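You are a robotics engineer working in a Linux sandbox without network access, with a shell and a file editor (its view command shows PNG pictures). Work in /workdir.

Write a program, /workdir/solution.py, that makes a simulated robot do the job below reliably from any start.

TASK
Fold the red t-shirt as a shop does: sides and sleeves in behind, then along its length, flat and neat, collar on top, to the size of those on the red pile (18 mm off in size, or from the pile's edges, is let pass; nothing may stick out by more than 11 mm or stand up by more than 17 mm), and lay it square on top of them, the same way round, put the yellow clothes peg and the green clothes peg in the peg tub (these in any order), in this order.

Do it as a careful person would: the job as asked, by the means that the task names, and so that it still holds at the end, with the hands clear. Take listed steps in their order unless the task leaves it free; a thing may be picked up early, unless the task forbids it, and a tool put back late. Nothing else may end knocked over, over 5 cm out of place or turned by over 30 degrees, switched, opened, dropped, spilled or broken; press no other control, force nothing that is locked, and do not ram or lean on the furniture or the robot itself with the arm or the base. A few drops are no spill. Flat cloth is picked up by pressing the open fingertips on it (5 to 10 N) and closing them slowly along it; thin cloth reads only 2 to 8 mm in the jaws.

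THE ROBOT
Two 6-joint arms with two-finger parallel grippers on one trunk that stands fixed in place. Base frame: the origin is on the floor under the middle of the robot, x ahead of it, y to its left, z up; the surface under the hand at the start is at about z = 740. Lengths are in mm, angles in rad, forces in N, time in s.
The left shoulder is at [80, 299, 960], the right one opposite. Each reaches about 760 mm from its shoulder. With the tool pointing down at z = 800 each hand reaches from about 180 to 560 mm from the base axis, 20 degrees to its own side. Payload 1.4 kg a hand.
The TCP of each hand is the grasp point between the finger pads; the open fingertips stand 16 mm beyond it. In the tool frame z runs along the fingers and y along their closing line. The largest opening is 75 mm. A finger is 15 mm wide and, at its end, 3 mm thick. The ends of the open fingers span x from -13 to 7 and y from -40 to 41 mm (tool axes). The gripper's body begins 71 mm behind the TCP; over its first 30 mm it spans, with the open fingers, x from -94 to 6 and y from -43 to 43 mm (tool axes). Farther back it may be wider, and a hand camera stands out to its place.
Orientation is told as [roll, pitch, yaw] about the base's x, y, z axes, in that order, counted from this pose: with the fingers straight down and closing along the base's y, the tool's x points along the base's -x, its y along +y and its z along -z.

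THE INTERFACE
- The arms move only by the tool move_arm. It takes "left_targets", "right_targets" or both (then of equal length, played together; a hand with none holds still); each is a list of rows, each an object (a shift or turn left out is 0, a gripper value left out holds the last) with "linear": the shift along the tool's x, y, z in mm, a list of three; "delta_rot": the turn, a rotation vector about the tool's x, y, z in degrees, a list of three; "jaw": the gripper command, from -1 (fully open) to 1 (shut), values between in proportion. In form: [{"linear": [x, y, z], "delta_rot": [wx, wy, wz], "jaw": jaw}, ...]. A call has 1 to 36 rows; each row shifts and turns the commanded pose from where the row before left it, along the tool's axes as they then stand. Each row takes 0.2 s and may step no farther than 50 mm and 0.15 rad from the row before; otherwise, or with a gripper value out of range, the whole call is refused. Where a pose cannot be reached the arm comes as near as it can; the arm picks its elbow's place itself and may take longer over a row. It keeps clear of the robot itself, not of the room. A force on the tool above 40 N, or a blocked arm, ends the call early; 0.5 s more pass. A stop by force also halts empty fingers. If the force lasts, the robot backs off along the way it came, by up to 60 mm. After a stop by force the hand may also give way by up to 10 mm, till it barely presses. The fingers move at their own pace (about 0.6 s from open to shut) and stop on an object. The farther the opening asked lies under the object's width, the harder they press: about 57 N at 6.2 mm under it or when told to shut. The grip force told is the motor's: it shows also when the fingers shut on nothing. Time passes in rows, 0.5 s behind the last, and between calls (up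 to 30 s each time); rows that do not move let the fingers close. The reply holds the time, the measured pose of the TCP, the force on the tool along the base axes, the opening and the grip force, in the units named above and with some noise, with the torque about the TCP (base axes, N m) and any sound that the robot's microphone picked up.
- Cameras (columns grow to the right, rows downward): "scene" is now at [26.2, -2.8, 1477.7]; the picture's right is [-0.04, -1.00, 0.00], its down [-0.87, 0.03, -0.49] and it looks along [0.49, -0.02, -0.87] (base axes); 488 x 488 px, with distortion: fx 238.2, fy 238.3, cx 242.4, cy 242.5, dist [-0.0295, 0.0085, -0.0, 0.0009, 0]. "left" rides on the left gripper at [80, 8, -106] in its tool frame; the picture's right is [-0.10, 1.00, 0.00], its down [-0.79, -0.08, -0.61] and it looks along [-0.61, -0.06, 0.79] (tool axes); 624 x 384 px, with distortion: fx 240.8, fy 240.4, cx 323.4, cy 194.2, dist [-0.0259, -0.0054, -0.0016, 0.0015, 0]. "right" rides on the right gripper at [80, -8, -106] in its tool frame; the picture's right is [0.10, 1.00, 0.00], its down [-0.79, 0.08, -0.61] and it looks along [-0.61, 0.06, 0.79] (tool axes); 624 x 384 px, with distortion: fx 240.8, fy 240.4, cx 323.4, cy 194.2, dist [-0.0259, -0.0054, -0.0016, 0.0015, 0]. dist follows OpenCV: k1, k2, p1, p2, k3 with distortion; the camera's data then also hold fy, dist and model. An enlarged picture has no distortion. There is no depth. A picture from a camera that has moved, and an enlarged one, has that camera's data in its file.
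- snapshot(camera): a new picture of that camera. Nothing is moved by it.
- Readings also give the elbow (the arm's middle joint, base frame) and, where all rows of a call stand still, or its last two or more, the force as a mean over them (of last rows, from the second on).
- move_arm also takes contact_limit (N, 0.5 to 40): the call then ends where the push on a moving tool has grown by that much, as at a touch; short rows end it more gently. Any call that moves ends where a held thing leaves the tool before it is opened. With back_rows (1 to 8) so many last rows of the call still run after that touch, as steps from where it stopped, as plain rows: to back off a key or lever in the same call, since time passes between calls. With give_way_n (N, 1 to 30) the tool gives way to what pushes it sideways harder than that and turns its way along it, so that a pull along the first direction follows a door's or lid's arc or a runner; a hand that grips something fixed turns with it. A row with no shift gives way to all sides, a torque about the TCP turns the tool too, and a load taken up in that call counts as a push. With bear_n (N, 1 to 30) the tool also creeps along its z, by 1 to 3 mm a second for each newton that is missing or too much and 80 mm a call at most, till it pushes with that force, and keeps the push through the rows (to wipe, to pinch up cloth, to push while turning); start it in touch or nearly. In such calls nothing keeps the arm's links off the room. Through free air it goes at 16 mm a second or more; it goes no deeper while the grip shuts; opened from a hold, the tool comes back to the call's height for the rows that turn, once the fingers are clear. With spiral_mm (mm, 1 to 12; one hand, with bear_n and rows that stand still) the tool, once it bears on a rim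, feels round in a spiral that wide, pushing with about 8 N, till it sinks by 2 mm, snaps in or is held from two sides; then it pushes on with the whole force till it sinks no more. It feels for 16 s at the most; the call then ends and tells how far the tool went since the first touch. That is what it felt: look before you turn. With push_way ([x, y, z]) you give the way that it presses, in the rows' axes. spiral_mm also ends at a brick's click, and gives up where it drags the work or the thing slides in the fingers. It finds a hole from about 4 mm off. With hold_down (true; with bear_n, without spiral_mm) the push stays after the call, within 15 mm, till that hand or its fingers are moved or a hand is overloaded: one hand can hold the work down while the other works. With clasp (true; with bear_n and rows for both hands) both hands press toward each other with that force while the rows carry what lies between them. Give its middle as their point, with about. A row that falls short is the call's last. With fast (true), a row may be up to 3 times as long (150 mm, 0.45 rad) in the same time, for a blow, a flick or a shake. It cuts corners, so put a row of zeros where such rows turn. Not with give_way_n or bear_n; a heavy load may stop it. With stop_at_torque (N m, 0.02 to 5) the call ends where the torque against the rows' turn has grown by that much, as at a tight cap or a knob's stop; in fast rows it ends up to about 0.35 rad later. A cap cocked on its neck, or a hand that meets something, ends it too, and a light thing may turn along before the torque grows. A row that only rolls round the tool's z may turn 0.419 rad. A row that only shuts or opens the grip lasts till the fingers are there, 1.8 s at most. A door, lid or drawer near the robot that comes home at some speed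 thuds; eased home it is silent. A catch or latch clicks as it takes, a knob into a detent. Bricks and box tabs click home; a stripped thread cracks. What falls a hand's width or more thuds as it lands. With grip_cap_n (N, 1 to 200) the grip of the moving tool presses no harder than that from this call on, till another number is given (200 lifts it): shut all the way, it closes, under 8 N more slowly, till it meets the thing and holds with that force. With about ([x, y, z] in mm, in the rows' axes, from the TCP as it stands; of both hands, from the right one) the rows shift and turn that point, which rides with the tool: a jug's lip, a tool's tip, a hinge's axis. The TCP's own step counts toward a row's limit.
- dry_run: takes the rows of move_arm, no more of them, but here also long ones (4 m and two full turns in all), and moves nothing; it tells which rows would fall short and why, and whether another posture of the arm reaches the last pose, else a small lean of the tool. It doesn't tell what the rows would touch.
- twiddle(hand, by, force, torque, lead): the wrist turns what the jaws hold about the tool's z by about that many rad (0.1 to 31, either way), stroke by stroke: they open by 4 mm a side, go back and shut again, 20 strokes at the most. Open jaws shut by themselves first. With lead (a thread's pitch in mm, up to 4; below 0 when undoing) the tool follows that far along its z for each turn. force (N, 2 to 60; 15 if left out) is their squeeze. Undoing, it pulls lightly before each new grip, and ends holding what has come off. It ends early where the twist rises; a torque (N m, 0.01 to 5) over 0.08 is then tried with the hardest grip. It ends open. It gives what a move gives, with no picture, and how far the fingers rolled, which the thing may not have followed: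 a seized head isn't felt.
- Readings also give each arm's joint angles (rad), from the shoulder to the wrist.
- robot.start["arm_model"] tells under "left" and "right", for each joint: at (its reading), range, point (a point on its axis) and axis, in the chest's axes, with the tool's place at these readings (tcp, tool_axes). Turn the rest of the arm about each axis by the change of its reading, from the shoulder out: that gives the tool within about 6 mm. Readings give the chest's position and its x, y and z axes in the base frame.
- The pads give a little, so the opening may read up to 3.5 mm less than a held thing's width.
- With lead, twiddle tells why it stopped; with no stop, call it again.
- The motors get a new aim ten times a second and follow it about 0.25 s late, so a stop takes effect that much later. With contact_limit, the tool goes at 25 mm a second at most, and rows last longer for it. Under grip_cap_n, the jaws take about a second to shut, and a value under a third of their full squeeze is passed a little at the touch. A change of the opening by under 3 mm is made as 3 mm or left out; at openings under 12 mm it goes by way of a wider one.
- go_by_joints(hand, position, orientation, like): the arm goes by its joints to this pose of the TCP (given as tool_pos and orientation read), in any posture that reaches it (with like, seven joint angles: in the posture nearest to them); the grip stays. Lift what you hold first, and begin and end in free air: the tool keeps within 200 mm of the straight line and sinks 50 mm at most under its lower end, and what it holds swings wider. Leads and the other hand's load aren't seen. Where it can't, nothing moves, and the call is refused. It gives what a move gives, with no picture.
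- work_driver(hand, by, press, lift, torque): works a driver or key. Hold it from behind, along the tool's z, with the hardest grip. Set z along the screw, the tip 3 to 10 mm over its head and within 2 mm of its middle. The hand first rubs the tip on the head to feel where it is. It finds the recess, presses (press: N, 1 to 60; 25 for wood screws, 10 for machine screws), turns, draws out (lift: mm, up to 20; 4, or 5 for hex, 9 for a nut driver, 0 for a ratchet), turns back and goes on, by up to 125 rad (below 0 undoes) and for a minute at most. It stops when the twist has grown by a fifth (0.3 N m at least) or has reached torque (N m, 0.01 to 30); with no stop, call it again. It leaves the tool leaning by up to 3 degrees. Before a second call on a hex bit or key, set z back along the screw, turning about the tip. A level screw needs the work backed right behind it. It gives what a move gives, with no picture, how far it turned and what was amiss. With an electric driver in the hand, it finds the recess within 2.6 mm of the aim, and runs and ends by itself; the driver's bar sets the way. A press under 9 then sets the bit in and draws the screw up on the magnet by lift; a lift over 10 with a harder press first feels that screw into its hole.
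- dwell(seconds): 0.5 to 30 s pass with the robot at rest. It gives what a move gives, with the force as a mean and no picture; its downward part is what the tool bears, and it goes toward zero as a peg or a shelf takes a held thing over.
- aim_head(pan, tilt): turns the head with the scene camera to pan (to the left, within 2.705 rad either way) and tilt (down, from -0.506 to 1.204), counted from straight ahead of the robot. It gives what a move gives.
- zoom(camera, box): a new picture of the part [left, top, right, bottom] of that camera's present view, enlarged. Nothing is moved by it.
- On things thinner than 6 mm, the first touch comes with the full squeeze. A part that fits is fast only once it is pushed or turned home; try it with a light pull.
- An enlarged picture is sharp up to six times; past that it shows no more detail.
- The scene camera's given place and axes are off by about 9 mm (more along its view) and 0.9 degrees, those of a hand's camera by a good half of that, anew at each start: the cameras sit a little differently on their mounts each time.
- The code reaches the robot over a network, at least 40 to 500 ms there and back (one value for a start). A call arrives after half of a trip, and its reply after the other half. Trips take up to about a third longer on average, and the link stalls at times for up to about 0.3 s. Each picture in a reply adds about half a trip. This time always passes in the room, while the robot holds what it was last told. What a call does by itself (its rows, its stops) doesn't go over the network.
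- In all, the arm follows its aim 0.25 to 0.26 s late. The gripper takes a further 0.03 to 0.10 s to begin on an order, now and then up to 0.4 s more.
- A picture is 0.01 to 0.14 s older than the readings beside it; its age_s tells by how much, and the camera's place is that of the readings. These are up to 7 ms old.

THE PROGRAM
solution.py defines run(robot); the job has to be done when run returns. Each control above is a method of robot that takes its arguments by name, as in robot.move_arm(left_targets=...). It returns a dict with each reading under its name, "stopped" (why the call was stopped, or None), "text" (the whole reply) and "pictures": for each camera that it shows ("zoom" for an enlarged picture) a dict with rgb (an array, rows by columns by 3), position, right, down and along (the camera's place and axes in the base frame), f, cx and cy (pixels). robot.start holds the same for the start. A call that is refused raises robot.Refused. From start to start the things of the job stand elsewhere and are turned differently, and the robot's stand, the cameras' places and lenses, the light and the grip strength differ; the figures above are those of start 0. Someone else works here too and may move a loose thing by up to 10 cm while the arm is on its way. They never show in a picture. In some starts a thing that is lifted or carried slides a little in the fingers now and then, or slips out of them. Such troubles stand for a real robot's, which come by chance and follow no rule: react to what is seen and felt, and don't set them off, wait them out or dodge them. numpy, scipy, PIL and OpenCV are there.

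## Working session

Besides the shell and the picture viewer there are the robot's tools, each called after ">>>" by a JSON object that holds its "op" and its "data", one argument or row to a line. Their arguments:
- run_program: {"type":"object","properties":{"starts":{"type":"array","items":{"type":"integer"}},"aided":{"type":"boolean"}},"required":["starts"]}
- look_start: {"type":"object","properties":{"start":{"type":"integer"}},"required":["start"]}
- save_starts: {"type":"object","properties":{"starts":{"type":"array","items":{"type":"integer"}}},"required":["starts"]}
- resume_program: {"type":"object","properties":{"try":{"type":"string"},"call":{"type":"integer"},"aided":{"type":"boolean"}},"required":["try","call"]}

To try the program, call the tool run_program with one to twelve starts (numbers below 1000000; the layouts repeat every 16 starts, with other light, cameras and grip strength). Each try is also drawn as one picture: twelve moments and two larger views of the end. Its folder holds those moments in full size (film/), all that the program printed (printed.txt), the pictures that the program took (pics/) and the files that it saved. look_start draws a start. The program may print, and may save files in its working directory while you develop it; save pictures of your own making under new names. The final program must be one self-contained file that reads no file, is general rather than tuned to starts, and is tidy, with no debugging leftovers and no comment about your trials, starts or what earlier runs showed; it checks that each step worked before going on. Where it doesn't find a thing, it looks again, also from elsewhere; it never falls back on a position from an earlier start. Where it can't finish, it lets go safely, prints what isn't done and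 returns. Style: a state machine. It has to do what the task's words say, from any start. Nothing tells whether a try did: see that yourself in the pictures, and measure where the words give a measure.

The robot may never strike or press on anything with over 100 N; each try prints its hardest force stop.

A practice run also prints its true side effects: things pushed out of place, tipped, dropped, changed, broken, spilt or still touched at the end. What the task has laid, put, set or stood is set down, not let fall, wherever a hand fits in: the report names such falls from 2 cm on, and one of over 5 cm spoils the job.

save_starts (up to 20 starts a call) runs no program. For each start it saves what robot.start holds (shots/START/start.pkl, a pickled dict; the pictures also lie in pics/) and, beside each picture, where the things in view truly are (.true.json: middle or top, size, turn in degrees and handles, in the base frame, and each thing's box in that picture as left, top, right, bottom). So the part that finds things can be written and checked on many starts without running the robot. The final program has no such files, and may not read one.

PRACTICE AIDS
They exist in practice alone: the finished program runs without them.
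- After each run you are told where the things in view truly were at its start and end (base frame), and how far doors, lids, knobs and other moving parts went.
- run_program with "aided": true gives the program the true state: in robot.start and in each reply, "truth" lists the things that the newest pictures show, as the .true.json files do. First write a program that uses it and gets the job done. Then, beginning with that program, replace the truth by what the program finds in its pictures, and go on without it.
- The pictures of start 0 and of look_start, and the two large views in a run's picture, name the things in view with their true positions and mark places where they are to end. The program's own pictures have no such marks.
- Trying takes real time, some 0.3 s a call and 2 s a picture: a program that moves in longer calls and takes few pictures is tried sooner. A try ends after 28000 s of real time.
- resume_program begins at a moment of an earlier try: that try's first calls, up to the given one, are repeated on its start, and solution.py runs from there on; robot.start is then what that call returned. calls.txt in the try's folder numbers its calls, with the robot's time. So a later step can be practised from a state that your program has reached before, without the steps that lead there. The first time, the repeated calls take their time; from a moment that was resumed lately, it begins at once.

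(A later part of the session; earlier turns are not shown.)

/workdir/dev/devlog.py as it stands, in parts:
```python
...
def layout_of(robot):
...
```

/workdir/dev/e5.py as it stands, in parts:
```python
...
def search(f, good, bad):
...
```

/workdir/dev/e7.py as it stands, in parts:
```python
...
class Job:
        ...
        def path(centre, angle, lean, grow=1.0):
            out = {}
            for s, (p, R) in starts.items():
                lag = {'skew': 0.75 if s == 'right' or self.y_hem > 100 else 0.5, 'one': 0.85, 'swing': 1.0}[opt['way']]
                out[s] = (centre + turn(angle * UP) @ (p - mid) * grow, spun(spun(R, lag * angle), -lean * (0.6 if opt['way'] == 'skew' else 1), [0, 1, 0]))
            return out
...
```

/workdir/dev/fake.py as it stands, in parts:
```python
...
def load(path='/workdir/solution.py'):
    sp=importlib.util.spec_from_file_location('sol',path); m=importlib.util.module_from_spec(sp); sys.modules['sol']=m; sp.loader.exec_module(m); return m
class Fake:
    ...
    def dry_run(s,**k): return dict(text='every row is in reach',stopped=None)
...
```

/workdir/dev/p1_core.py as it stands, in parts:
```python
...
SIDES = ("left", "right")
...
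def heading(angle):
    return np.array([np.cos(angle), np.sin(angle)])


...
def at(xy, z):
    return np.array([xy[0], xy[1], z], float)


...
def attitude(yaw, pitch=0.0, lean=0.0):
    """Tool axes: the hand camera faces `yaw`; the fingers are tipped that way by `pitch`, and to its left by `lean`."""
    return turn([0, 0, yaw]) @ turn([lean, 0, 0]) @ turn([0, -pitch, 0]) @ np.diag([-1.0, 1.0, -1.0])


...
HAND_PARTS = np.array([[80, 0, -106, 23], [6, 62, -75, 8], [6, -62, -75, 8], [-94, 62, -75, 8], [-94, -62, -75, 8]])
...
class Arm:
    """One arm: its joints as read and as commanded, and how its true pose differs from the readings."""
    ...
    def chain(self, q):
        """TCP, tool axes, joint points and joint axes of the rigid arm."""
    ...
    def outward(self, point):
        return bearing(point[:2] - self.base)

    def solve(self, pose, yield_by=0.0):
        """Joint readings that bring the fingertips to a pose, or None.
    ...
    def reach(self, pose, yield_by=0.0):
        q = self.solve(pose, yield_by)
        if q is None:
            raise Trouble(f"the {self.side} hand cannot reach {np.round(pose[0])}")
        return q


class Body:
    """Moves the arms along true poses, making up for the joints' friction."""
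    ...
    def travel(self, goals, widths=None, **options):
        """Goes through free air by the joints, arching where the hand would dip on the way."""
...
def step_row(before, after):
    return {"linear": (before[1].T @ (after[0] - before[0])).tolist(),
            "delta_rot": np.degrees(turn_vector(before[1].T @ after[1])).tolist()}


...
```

```bash
cd /workdir
cat > dev/e9.py <<'E'
import re
def run(robot):
    lay = layout_of(robot); body = Body(robot); A = body.arms
    body.travel({"left": (np.array([330., 260, 930]), attitude(-0.3)), "right": (np.array([330., -330, 930]), attitude(0.3))})
    rng = np.random.default_rng(lay); out = []
    def probe(paths, kind):
        Q = {s: [A[s].solve(p) for p in paths[s]] for s in paths}
        n = min(next((i for i, q in enumerate(Q[s]) if q is None), len(Q[s])) for s in Q)
        if n < 10: return
        T = {}
        for s in Q:
            poses = [A[s].command] + [A[s].chain(q)[:2] for q in Q[s][:n]]
            T[s + '_targets'] = [step_row(a, b) for a, b in zip(poses, poses[1:])]
        try: text = robot.dry_run(**T)['text']
        except robot.Refused: return
        out.append((kind, {s: np.array(Q[s][:n]) for s in Q}, text))
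    while len(out) < 260:
        c = np.array([rng.uniform(280, 560), rng.uniform(-300, 50), rng.choice([745, 790, 880, 1020])])
        if rng.random() < 0.75:
            a = rng.choice([0, rng.uniform(0, np.pi / 2), np.pi / 2]); d = at(heading(a), 0)
            R = {"left": attitude(rng.uniform(-1.7, 0.3) + a * rng.random(), rng.uniform(-0.1, 0.7), rng.uniform(-0.5, 0.5)),
                 "right": attitude(rng.uniform(-1.2, 1.8), rng.uniform(-0.3, 0.6), rng.uniform(-0.5, 0.5))}
            probe({s: [(c + k * (d * (88 - 3 * max(0, i - 20)) + [0, 7 * max(0, 20 - i), 0]), R[s]) for i in range(36)] for s, k in (("left", 1), ("right", -1))}, 'pair')
        else:
            s = rng.choice(SIDES); y = rng.uniform(-250, 420) if s == 'left' else rng.uniform(-720, 150)
            R = attitude(A[s].outward(np.array([250, y])) + rng.uniform(-1.8, 1.8), rng.uniform(-0.3, 0.6), rng.uniform(-0.7, 0.7))
            if s == 'left' and y < -100 or s == 'right' and y > 100: continue
            probe({s: [(np.array([380 - 7 * i, y, c[2]]), R) for i in range(36)]}, 'body')
    pickle.dump((robot.start, {s: A[s].aim for s in SIDES}, out), open('probe.pkl', 'wb'))
E
cat dev/p1_core.py dev/p2_cloth.py dev/devlog.py dev/e9.py > solution.py
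```

```text
(no output)
```

>>> {"op": "run_program", "data": {
  "starts": [0,1,9,15],
  "aided": true
}}

```text
start 0: the program ran to its end; ended at 43 s after 262 calls; force stops 0; side effects: none; picture: runs/021_start0/film.png
truly, at the start (base frame, mm): red t-shirt middle [457.0, -104.0, 742.0], its own corners (two of the hem, then the upper outer ends) [[197.0, 78.0, 742.0], [197.0, -286.0, 743.0], [584.0, -378.0, 742.0], [584.0, 170.0, 742.0]], the middle of its top edge [681.0, -104.0, 742.0], 100% lying open; yellow clothes peg middle [304.0, 363.0, 748.0], turned 162.0 degrees; tub top [435.0, 290.0, 744.0], turned -90.0 degrees; green clothes peg middle [339.0, 225.0, 748.0], turned -67.0 degrees; peg tub middle [435.0, 290.0, 760.0], turned -90.0 degrees
truly, at the end (base frame, mm): red t-shirt middle [457.0, -104.0, 742.0], its own corners (two of the hem, then the upper outer ends) [[197.0, 78.0, 742.0], [197.0, -286.0, 743.0], [584.0, -378.0, 742.0], [584.0, 170.0, 742.0]], the middle of its top edge [681.0, -104.0, 742.0], 100% lying open; yellow clothes peg middle [304.0, 363.0, 748.0], turned 162.0 degrees; tub top [435.0, 290.0, 744.0], turned -90.0 degrees; green clothes peg middle [339.0, 225.0, 748.0], turned -67.0 degrees; peg tub middle [435.0, 290.0, 760.0], turned -90.0 degrees; folded red t-shirt middle [363.0, -525.0, 771.0], turned -91.0 degrees; folded red t-shirt middle [360.0, -534.0, 750.0], turned -93.0 degrees

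start 1: the program ran to its end; ended at 66 s after 262 calls; force stops 0; side effects: none; picture: runs/021_start1/film.png
truly, at the start (base frame, mm): red t-shirt middle [448.0, -185.0, 742.0], its own corners (two of the hem, then the upper outer ends) [[186.0, -6.0, 742.0], [191.0, -371.0, 743.0], [578.0, -458.0, 742.0], [571.0, 91.0, 742.0]], the middle of its top edge [672.0, -182.0, 742.0], 100% lying open; yellow clothes peg middle [345.0, 145.0, 748.0], turned -109.0 degrees; tub top [435.0, 190.0, 744.0], turned -90.0 degrees; green clothes peg middle [238.0, 128.0, 748.0], turned 124.0 degrees; peg tub middle [435.0, 190.0, 760.0], turned -90.0 degrees
truly, at the end (base frame, mm): red t-shirt middle [448.0, -185.0, 742.0], its own corners (two of the hem, then the upper outer ends) [[186.0, -6.0, 742.0], [191.0, -371.0, 743.0], [578.0, -458.0, 742.0], [571.0, 91.0, 742.0]], the middle of its top edge [672.0, -182.0, 742.0], 100% lying open; yellow clothes peg middle [345.0, 145.0, 748.0], turned -109.0 degrees; tub top [435.0, 190.0, 744.0], turned -90.0 degrees; green clothes peg middle [238.0, 128.0, 748.0], turned 124.0 degrees; peg tub middle [435.0, 190.0, 760.0], turned -90.0 degrees; folded red t-shirt middle [358.0, -585.0, 771.0], turned -85.0 degrees; folded red t-shirt middle [360.0, -590.0, 750.0], turned -88.0 degrees

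start 9: the program ran to its end; ended at 73 s after 262 calls; force stops 0; side effects: none; picture: runs/021_start9/film.png
truly, at the start (base frame, mm): red t-shirt middle [454.0, -89.0, 742.0], its own corners (two of the hem, then the upper outer ends) [[186.0, 82.0, 742.0], [203.0, -283.0, 743.0], [593.0, -357.0, 742.0], [568.0, 191.0, 742.0]], the middle of its top edge [678.0, -79.0, 742.0], 100% lying open; yellow clothes peg middle [219.0, 344.0, 748.0], turned -113.0 degrees; tub top [435.0, 290.0, 744.0], turned -90.0 degrees; green clothes peg middle [264.0, 244.0, 748.0], turned 26.0 degrees; peg tub middle [435.0, 290.0, 760.0], turned -90.0 degrees
truly, at the end (base frame, mm): red t-shirt middle [454.0, -89.0, 742.0], its own corners (two of the hem, then the upper outer ends) [[186.0, 82.0, 742.0], [203.0, -283.0, 743.0], [593.0, -357.0, 742.0], [568.0, 191.0, 742.0]], the middle of its top edge [678.0, -79.0, 742.0], 100% lying open; yellow clothes peg middle [219.0, 344.0, 748.0], turned -113.0 degrees; tub top [435.0, 290.0, 744.0], turned -90.0 degrees; green clothes peg middle [264.0, 244.0, 748.0], turned 26.0 degrees; peg tub middle [435.0, 290.0, 760.0], turned -90.0 degrees; folded red t-shirt middle [362.0, -474.0, 771.0], turned -77.0 degrees; folded red t-shirt middle [365.0, -475.0, 750.0], turned -80.0 degrees

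start 15: the program ran to its end; ended at 57 s after 262 calls; force stops 0; side effects: none; picture: runs/021_start15/film.png
truly, at the start (base frame, mm): red t-shirt middle [515.0, -94.0, 742.0], its own corners (two of the hem, then the upper outer ends) [[259.0, 93.0, 742.0], [252.0, -272.0, 743.0], [637.0, -371.0, 742.0], [647.0, 178.0, 742.0]], the middle of its top edge [739.0, -98.0, 742.0], 100% lying open; yellow clothes peg middle [366.0, 388.0, 748.0], turned -112.0 degrees; tub top [485.0, 290.0, 744.0], turned -90.0 degrees; green clothes peg middle [297.0, 273.0, 748.0], turned 60.0 degrees; peg tub middle [485.0, 290.0, 760.0], turned -90.0 degrees
truly, at the end (base frame, mm): red t-shirt middle [515.0, -94.0, 742.0], its own corners (two of the hem, then the upper outer ends) [[259.0, 93.0, 742.0], [252.0, -272.0, 743.0], [637.0, -371.0, 742.0], [647.0, 178.0, 742.0]], the middle of its top edge [739.0, -98.0, 742.0], 100% lying open; yellow clothes peg middle [366.0, 388.0, 748.0], turned -112.0 degrees; tub top [485.0, 290.0, 744.0], turned -90.0 degrees; green clothes peg middle [297.0, 273.0, 748.0], turned 60.0 degrees; folded red t-shirt middle [383.0, -491.0, 771.0], turned -86.0 degrees; peg tub middle [485.0, 290.0, 760.0], turned -90.0 degrees; folded red t-shirt middle [384.0, -497.0, 750.0], turned -89.0 degrees
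```

```bash
cd /workdir && cat > dev/t_probe.py <<'E'
import sys,pickle,re; sys.path.insert(0,'/workdir/dev')
from p1_core import *
from collections import Counter
np.set_printoptions(precision=1,suppress=True,linewidth=200)
D=[]
for s in (0,1,9,15):
    st,aim,out=pickle.load(open(f'runs/021_start{s}/probe.pkl','rb'))
    A={h:Arm(h,st) for h in SIDES}
    for kind,Q,text in out:
        first=None
        for l in text.split('\n'):
            m=re.search(r'(\w+) hand would fall short.*\(row (\d+): ([^;]*);',l)
            if m and (first is None or int(m[2])<first[0]): first=(int(m[2]),m[3],m[1])
        D.append((A,kind,Q,first,text))
if __name__=='__main__':
    print(Counter((k,f[1] if f else None,(f[0]==1) if f else None) for A,k,Q,f,t in D))
    print([t for A,k,Q,f,t in D if f and f[0]>1][:3])
    A=D[0][0]; print(A['left'].points,A['left'].axes,A['left'].zero,A['left'].limits)
E
python3 dev/t_probe.py
```

```text
Counter({('pair', None, None): 546, ('body', "the arm would meet the robot's body", False): 224, ('body', None, None): 135, ('pair', 'the arm would meet the other arm', False): 85, ('pair', "the arm would meet the robot's body", True): 42, ('pair', "the arm would meet the robot's body", False): 7, ('body', 'the arm would meet the other arm', True): 1})
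["right hand would fall short: row 22, 23, 24, 25, 26, 27, 28, 29, 30, 31, 32, 33, 34, 35, 36 (row 22: the arm would meet the robot's body; short by 5.0 mm and 0.0 rad; no clear posture reaches the last pose from here)", "right hand would fall short: row 29, 30, 31, 32, 33, 34, 35, 36 (row 29: the arm would meet the robot's body; short by 10.0 mm and 0.0 rad; no clear posture reaches the last pose from here)", "left hand would fall short: row 23, 24, 25, 26, 27, 28, 29, 30, 31, 32, 33, 34, 35, 36 (row 23: the arm would meet the robot's body; short by 5.0 mm and 0.0 rad; no clear posture reaches the last pose from here)"]
[[  60.   299.8  919.1]
 [  80.   299.   960. ]
 [  96.2  298.4 1223.5]
 [ 348.   289.  1235.2]
 [ 386.7  287.6 1160.8]
 [ 346.8  289.4 1125.9]] [[ 0.  0. -1.]
 [ 0.  1.  0.]
 [ 0.  1.  0.]
 [ 0.  1.  0.]
 [ 1. -0. -0.]
 [ 0. -0.  1.]] [0.  0.1 1.7 1.4 1.6 0. ] [[-2.5  2.9]
 [-1.5  2. ]
 [ 0.5  3. ]
 [-1.5  1.5]
 [ 0.1  3. ]
 [-2.   2. ]]
```

```bash
cd /workdir && cat > /tmp/t.py <<'E'
import sys; sys.path.insert(0,'/workdir/dev')
from t_probe import *
print(Counter((len(Q['left']),t[:60]) for A,k,Q,f,t in D if k=='pair' and not f).most_common(8))
def seg(a,b,c,d):
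    t=np.linspace(0,1,25)[:,None]; P=a+t*(b-a); R=c+t*(d-c); return np.linalg.norm(P[:,None]-R[None],axis=2).min()
def links(arm,q):
    tcp,tool,p,ax=arm.chain(q); return [p[1],p[2],p[3],p[4],p[5],tcp]
rows=[]
for A,k,Q,f,t in D:
    if k!='pair' or (f and 'other' not in f[1]): continue
    i=f[0]-1 if f else len(Q['left'])-1
    L,R=links(A['left'],Q['left'][i]),links(A['right'],Q['right'][i])
    M=np.array([[seg(L[a],L[a+1],R[b],R[b+1]) for b in range(5)] for a in range(5)])
    rows.append((bool(f),i,M))
for hit in (True,False):
    Ms=np.array([M for h,i,M in rows if h==hit]); print(hit,len(Ms)); print(Ms.min(0)); print(np.percentile(Ms.reshape(len(Ms),-1).min(1),[0,5,25,50,75,95,100]))
print([i for h,i,M in rows if h])
E
python3 /tmp/t.py
```

```text
[((36, 'every row is in reach'), 303), ((13, 'every row is in reach'), 23), ((18, 'every row is in reach'), 22), ((11, 'every row is in reach'), 18), ((17, 'every row is in reach'), 18), ((20, 'every row is in reach'), 16), ((14, 'every row is in reach'), 16), ((12, 'every row is in reach'), 14)]
True 85
[[263.2 152.8 152.8 185.9 223.5]
 [179.   64.3  64.3 101.3 137.7]
 [176.8  87.   76.2  81.1  93.1]
 [180.7  87.   76.2  81.1  93.1]
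 [225.5 123.7  86.2  86.2  78.2]]
[ 64.3  81.1  88.3  94.2 103.1 131.6 176.8]
False 546
[[220.6 144.6 109.9 109.9 156.7]
 [143.7   4.1   6.1  19.2  71.3]
 [153.1   2.5   0.6   4.9  32.4]
 [156.9  38.8   0.5   2.7  12.9]
 [193.9  84.2  10.8   2.7   2.5]]
[  0.5  10.5  61.1  85.6 130.8 263.3 335.3]
[19, 16, 16, 15, 29, 19, 27, 19, 18, 10, 18, 16, 15, 17, 27, 20, 8, 23, 18, 19, 19, 18, 18, 17, 17, 13, 18, 20, 13, 13, 9, 18, 20, 21, 32, 19, 18, 17, 6, 17, 27, 20, 19, 18, 11, 16, 20, 9, 12, 16, 18, 20, 23, 16, 17, 27, 17, 20, 11, 19, 12, 20, 16, 15, 17, 18, 18, 16, 34, 19, 17, 8, 19, 19, 17, 20, 17, 19, 28, 17, 20, 12, 11, 11, 11]
```

```bash
cd /workdir && cat > /tmp/t.py <<'E'
import sys; sys.path.insert(0,'/workdir/dev')
from t_probe import *
def seg(a,b,c,d):
    t=np.linspace(0,1,25)[:,None]; P=a+t*(b-a); R=c+t*(d-c); return np.linalg.norm(P[:,None]-R[None],axis=2).min()
def links(arm,q):
    tcp,tool,p,ax=arm.chain(q); return [p[1],p[2],p[3],p[4],p[5],tcp]
def dist(L,R): return np.array([[seg(L[a],L[a+1],R[b],R[b+1]) for b in range(5)] for a in range(5)])
print(Counter(re.sub(r'\d+|\(.*','',t.replace('\n','|'))[:40] for A,k,Q,f,t in D if k=='pair' and f and 'other' in f[1]).most_common(3))
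print(Counter(f[2] for A,k,Q,f,t in D if k=='pair' and f and 'other' in f[1]))
print([t for A,k,Q,f,t in D if k=='pair' and f and 'other' in f[1]][:4])
hit=[];ok=[]
for A,k,Q,f,t in D:
    if k!='pair' or (f and 'other' not in f[1]): continue
    static={s:links(A[s],A[s].reach((np.array([330.,y,930]),attitude(a)),1)) for s,y,a in (('left',260,-0.3),('right',-330,0.3))}
    if f: 
        s=f[2]; o='left' if s=='right' else 'right'
        hit.append(dist(links(A[s],Q[s][f[0]-1]),static[o]))
    else: ok.append(np.min([dist(links(A['left'],q),static['right']) for q in Q['left'][::4]],axis=0))
for Ms in (hit,ok):
    Ms=np.array(Ms); print(Ms.min(0)); print(np.percentile(Ms.reshape(len(Ms),-1).min(1),[0,5,25,50,75,95,100]))
E
python3 /tmp/t.py
```

```text
[('left hand would fall short: row  ', 45), ('left hand would fall short: row ,  ', 17), ('left hand would fall short: row , ,  ', 13)]
Counter({'left': 56, 'right': 29})
['left hand would fall short: row 21 (row 21: the arm would meet the other arm; short by 8.0 mm and 0.0 rad; another posture of the arm reaches the last pose)\nright hand would fall short: row 20, 21 (row 20: the arm would meet the other arm; short by 8.0 mm and 0.0 rad; another posture of the arm reaches the last pose)', 'left hand would fall short: row 18, 19 (row 18: the arm would meet the other arm; short by 8.0 mm and 0.0 rad; another posture of the arm reaches the last pose)\nright hand would fall short: row 17, 18 (row 17: the arm would meet the other arm; short by 7.0 mm and 0.0 rad; another posture of the arm reaches the last pose)', 'left hand would fall short: row 17 (row 17: the arm would meet the other arm; short by 4.0 mm and 0.0 rad; another posture of the arm reaches the last pose)', 'left hand would fall short: row 16 (row 16: the arm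 would meet the other arm; short by 5.0 mm and 0.0 rad; another posture of the arm reaches the last pose)']
[[391.8 387.5 400.9 390.4 389.2]
 [235.3 220.3 220.6 187.4 177.1]
 [232.1 220.3 194.1 157.2 130.7]
 [232.1 224.1 194.1 157.2 130.7]
 [260.7 255.7 217.7 199.8 151.6]]
[130.7 188.7 266.1 317.7 404.3 462.  534.6]
[[355.6 390.4 444.6 421.  415.1]
 [171.9 162.9 201.5 179.1 164.5]
 [160.5 160.9 143.  123.6 108.6]
 [160.5 160.9 143.  123.6 108.6]
 [197.3 200.6 172.2 147.7 107.1]]
[107.1 160.4 228.1 297.9 364.6 461.3 574.6]
```

```bash
cd /workdir && cat > dev/clear.py <<'E'
import sys; sys.path.insert(0,'/workdir/dev')
from p1_core import *
NAMES=['upper','fore','wrist','neck','barrel','rail','cam','finger']
def spheres(arm,q):
    tcp,tool,p,ax=arm.chain(q); L=lambda a,b,n:np.linspace(a,b,n); T=lambda *v:tcp+tool@np.array(v,float)
    G=[L(p[1],p[2],10),L(p[2],p[3],10),L(p[3],p[4],4),L(p[4],T(-44,0,-150),3),L(T(-44,0,-150),T(-44,0,-110),3),
       np.array([T(x,y,-85) for x in (-75,-44,-13) for y in (-42,0,42)]),L(T(0,0,-110),T(80,0,-106),5),L(T(-20,0,-60),T(-3,0,10),4)]
    return np.vstack(G),np.concatenate([[i]*len(g) for i,g in enumerate(G)])
RAD=np.array([45,45,45,40,40,22,22,15.])
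def gap(A,ql,qr,rad=RAD,which=False):
    (a,i),(b,j)=spheres(A['left'],ql),spheres(A['right'],qr)
    M=np.linalg.norm(a[:,None]-b[None],axis=2)-rad[i][:,None]-rad[j][None]
    k=np.unravel_index(M.argmin(),M.shape)
    return (M.min(),NAMES[i[k[0]]],NAMES[j[k[1]]]) if which else M.min()
if __name__=='__main__':
    from t_probe import *
    H=[(A,Q['left'][f[0]-1],Q['right'][f[0]-1]) for A,k,Q,f,t in D if k=='pair' and f and 'other' in f[1]]
    r=least_squares(lambda r:np.r_[[gap(*h,r) for h in H],(r-RAD)/3],RAD,loss='soft_l1',f_scale=5).x; print(r)
    G=[gap(*h,r,True) for h in H]; print(np.percentile([g[0] for g in G],[0,5,25,50,75,95,100])); print([(round(g[0]),g[1],g[2]) for g in G if abs(g[0])>14]); print(Counter(g[1:] for g in G))
    P=[min(gap(A,Q['left'][i],Q['right'][i],r) for i in range(0,min(21,len(Q['left'])),2)) for A,k,Q,f,t in D if k=='pair' and not f]
    print(np.percentile(P,[0,2,5,10,25,50]))
    for A,k,Q,f,t in D[:0]: pass
    B=[]
    for A,k,Q,f,t in D:
        if k=='body':
            s=list(Q)[0]; i=f[0]-1 if f else len(Q[s])-1
            if f and f[0]==1: continue
            tcp,tool=A[s].chain(Q[s][i])[:2]; pts=tcp+HAND_PARTS[:,:3]@tool.T
            g=np.maximum(pts[:,0]-165,pts[:,2]-838)-HAND_PARTS[:,3]; j=g.argmin()
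            B.append((bool(f),round(g[j]),j,*pts[j].round(),*tcp.round()))
    B=np.array(B); h=B[B[:,0]==1]; print('hits',np.percentile(h[:,1],[0,5,25,50,75,90,95,100])); print(h[h[:,1]>12][:, 1:].astype(int))
    n=B[(B[:,0]==0)&(B[:,1]<-10)]; print('free though inside',np.sort(n[:,4]).astype(int)); print('hit y',np.sort(h[:,4])[[0,1,2,3,-3,-2,-1]])
E
python3 dev/clear.py
```

```text
[45.  20.3 46.9 43.4 22.5 14.  12.9 15. ]
[-16.3 -12.4  -5.5  -0.4   7.8  18.1  20.3]
[(20, 'wrist', 'wrist'), (-16, 'wrist', 'wrist'), (14, 'wrist', 'wrist'), (18, 'wrist', 'wrist'), (18, 'rail', 'wrist'), (16, 'rail', 'neck'), (20, 'wrist', 'wrist'), (19, 'rail', 'wrist'), (18, 'rail', 'wrist'), (-15, 'rail', 'wrist'), (20, 'wrist', 'cam'), (-15, 'rail', 'rail'), (17, 'wrist', 'rail')]
Counter({('wrist', 'wrist'): 53, ('rail', 'wrist'): 14, ('neck', 'wrist'): 4, ('cam', 'rail'): 4, ('rail', 'rail'): 3, ('wrist', 'cam'): 3, ('fore', 'wrist'): 1, ('rail', 'neck'): 1, ('rail', 'cam'): 1, ('wrist', 'rail'): 1})
[-85.6 -67.5 -41.6 -19.6  15.4  52.6]
hits [-31.  -19.   -6.    2.5  38.   91.4  99.8 199. ]
[[  20    0  191 -226  881  234 -123  809]
 [ 119    1  114 -348  965  187 -340  900]
 [ 103    4  134  231  949  186  346  900]
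 [  40    2  201  191  886  208  135  807]
 [  38    2  160  -50  884  188    7  811]
 [ 114    1  162  427  960  200  361  899]
 [  99    0   12  207  960  129  207  898]
 [  14    2  155  -66  860  237  -85  812]
 [ 109    4  156  239  955  174  361  899]
 [  37    2  198  -87  883  181  -25  810]
 [  76    1  111 -351  922  206 -347  900]
 [  45    0  147 -496  906  190 -417  807]
 [  23    1  155  443  869  182  373  807]
 [  35    2  159   91  881  197  143  808]
 [  96    0  117  267  957  149  151  900]
 [  93    4  129  183  939  188  298  899]
 [  97    1   79  402  943  165  414  899]
 [  16    2  151   37  862  230   56  809]
 [  31    3  152    1  877  270  -11  811]
 [  90    0  138 -270  951  221 -360  898]
 [  13    1  154   63  859  223   16  810]
 [  16    3  162 -169  862  247 -203  762]
 [  45    2  167  214  891  198  253  807]
 [  67    4  211  179  913  210  314  896]
 [  98    1  224 -210  944  149 -251  897]
 [  73    1  123 -257  919  212 -291  898]
 [  46    0  144  206  907  179  127  806]
 [ 108    2   66 -382  954  146 -389  899]
 [  51    2  224  -31  870  183   35  811]
 [  39    2  158  312  885  204  351  808]
 [  66    1  126 -300  912  220 -279  899]
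 [  98    4  173 -416  944  167 -290  898]
 [  71    1   94 -378  917  178 -423  900]
 [ 100    0   82  398  961  170  322  897]
 [ 105    2  195  161  951  139  220  897]
 [  59    4  216 -465  905  236 -332  895]
 [  90    0  210  213  951  177  330  897]
 [  32    1  162  415  878  203  363  807]
 [  68    2  134  323  914  227  297  900]
 [  29    0  110  248  890  182  322  806]
 [  93    0   68  473  954  141  378  897]
 [  33    2  206   29  878  208  -41  810]
 [ 110    0   48 -432  971  154 -397  899]
 [  46    4  172  164  892  200  266  807]
 [  25    1  198  -82  834  222  -19  763]
 [  26    2  161  242  872  218  196  808]
 [  26    0  136  -11  887  212   65  809]
 [  23    0  119 -288  884  196 -212  807]
 [  89    2  103 -272  935  188 -241  900]
 [  84    4  257  182  922  208  305  897]
 [  13    1  157  193  859  201  122  808]
 [  41    1  184  -14  887  202   41  808]
 [  24    0  129  305  885  202  225  808]
 [  39    3  158   19  885  223  -72  810]
 [  45    0  181 -252  906  188 -166  805]
 [ 102    0  187 -399  963  183 -284  898]
 [  36    1  206  -49  882  194 -112  809]
 [  31    1  162  -91  877  196 -151  808]
 [  98    1  102 -266  944  188 -267  899]
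 [  62    4   75 -490  908  182 -407  895]
 [  93    2  110  283  939  194  311  900]
 [  76    1  176  126  922  151   35  897]
 [  18    1  191 -199  844  180 -288  805]
 [  15    0  153 -152  876  190 -258  805]
 [  38    1  162 -354  884  197 -403  808]
 [  38    0  142   66  899  195  147  808]
 [ 100    2  203 -302  946  190 -218  897]
 [  34    1  177  -82  880  219  -29  810]
 [  16    1  179 -391  862  163 -470  807]
 [ 199    4   16  -15 1045  139   42 1037]
 [  88    4   91 -501  934  160 -390  897]
 [  44    2  187  108  890  203   60  806]
 [  79    0  137 -355  940  197 -467  900]
 [  18    0  109  -54  879  215  -14  810]
 [  17    0  205 -432  859  200 -312  804]
 [ 113    2  218  202  959  173  264  898]
 [  46    3  148  -24  892  224  -99  809]
 [  75    2  149  210  921  234  250  897]
 [  37    2  210   52  860  215  -31  809]
 [  94    1  220  249  940  183  169  898]
 [  79    4  235  216  925  205  345  897]
 [  20    4  162  194  866  228  250  762]
 [  92    0  145  305  953  266  292  900]
 [  17    1  154 -233  863  207 -293  807]
 [  86    1   70 -229  932  158 -200  899]
 [  82    0   64 -209  943  185 -241  899]
 [  82    2  145 -400  928  160 -310  895]
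 [  24    0  127 -295  885  220 -351  809]]
free though inside [-731 -727 -681 -675 -649 -624 -614 -609 -598 -597 -568 -543 -503 -472]
hit y [-501. -499. -496. -490.  443.  473.  538.]
```

```bash
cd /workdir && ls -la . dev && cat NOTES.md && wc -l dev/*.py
```

```text
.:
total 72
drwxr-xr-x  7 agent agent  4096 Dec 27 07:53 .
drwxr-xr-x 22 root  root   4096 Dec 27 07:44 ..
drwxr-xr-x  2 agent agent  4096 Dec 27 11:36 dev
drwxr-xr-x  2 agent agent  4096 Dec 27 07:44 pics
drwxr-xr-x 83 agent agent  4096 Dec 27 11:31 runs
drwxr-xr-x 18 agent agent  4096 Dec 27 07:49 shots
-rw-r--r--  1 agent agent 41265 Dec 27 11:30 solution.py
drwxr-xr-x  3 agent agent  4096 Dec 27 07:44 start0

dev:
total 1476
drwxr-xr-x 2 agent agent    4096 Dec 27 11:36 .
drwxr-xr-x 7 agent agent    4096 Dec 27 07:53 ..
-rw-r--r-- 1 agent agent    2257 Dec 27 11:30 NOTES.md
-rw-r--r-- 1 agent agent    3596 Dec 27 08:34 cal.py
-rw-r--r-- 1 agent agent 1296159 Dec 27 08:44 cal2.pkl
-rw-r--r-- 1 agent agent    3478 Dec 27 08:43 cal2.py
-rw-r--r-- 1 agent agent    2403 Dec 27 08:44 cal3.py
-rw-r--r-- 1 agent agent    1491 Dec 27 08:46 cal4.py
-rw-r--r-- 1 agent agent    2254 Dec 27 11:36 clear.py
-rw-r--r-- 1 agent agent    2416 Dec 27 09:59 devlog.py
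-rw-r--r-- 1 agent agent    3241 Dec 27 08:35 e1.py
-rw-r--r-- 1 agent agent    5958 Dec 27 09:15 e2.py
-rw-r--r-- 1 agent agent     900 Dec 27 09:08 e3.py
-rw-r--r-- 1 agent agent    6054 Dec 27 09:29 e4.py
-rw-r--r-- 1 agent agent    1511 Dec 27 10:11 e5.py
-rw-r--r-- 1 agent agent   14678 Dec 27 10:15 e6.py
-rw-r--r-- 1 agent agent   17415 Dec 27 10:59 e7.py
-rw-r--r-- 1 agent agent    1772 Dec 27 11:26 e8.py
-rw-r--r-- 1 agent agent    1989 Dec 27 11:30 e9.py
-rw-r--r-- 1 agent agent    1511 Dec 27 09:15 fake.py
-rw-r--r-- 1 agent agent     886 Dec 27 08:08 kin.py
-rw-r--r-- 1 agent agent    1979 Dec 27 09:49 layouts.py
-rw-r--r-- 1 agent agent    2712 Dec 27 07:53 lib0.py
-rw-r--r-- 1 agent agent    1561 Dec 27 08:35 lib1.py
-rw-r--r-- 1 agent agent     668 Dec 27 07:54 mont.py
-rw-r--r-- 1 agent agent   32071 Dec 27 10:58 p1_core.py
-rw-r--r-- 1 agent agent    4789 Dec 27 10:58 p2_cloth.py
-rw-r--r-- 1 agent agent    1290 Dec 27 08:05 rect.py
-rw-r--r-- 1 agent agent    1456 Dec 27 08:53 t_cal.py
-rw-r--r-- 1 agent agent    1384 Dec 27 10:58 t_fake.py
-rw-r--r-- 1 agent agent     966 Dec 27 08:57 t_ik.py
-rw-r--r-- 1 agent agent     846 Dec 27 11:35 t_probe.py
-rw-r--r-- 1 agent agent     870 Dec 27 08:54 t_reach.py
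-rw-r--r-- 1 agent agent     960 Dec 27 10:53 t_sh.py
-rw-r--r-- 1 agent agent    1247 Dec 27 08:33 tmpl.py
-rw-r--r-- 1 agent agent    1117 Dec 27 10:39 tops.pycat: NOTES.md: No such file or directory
```

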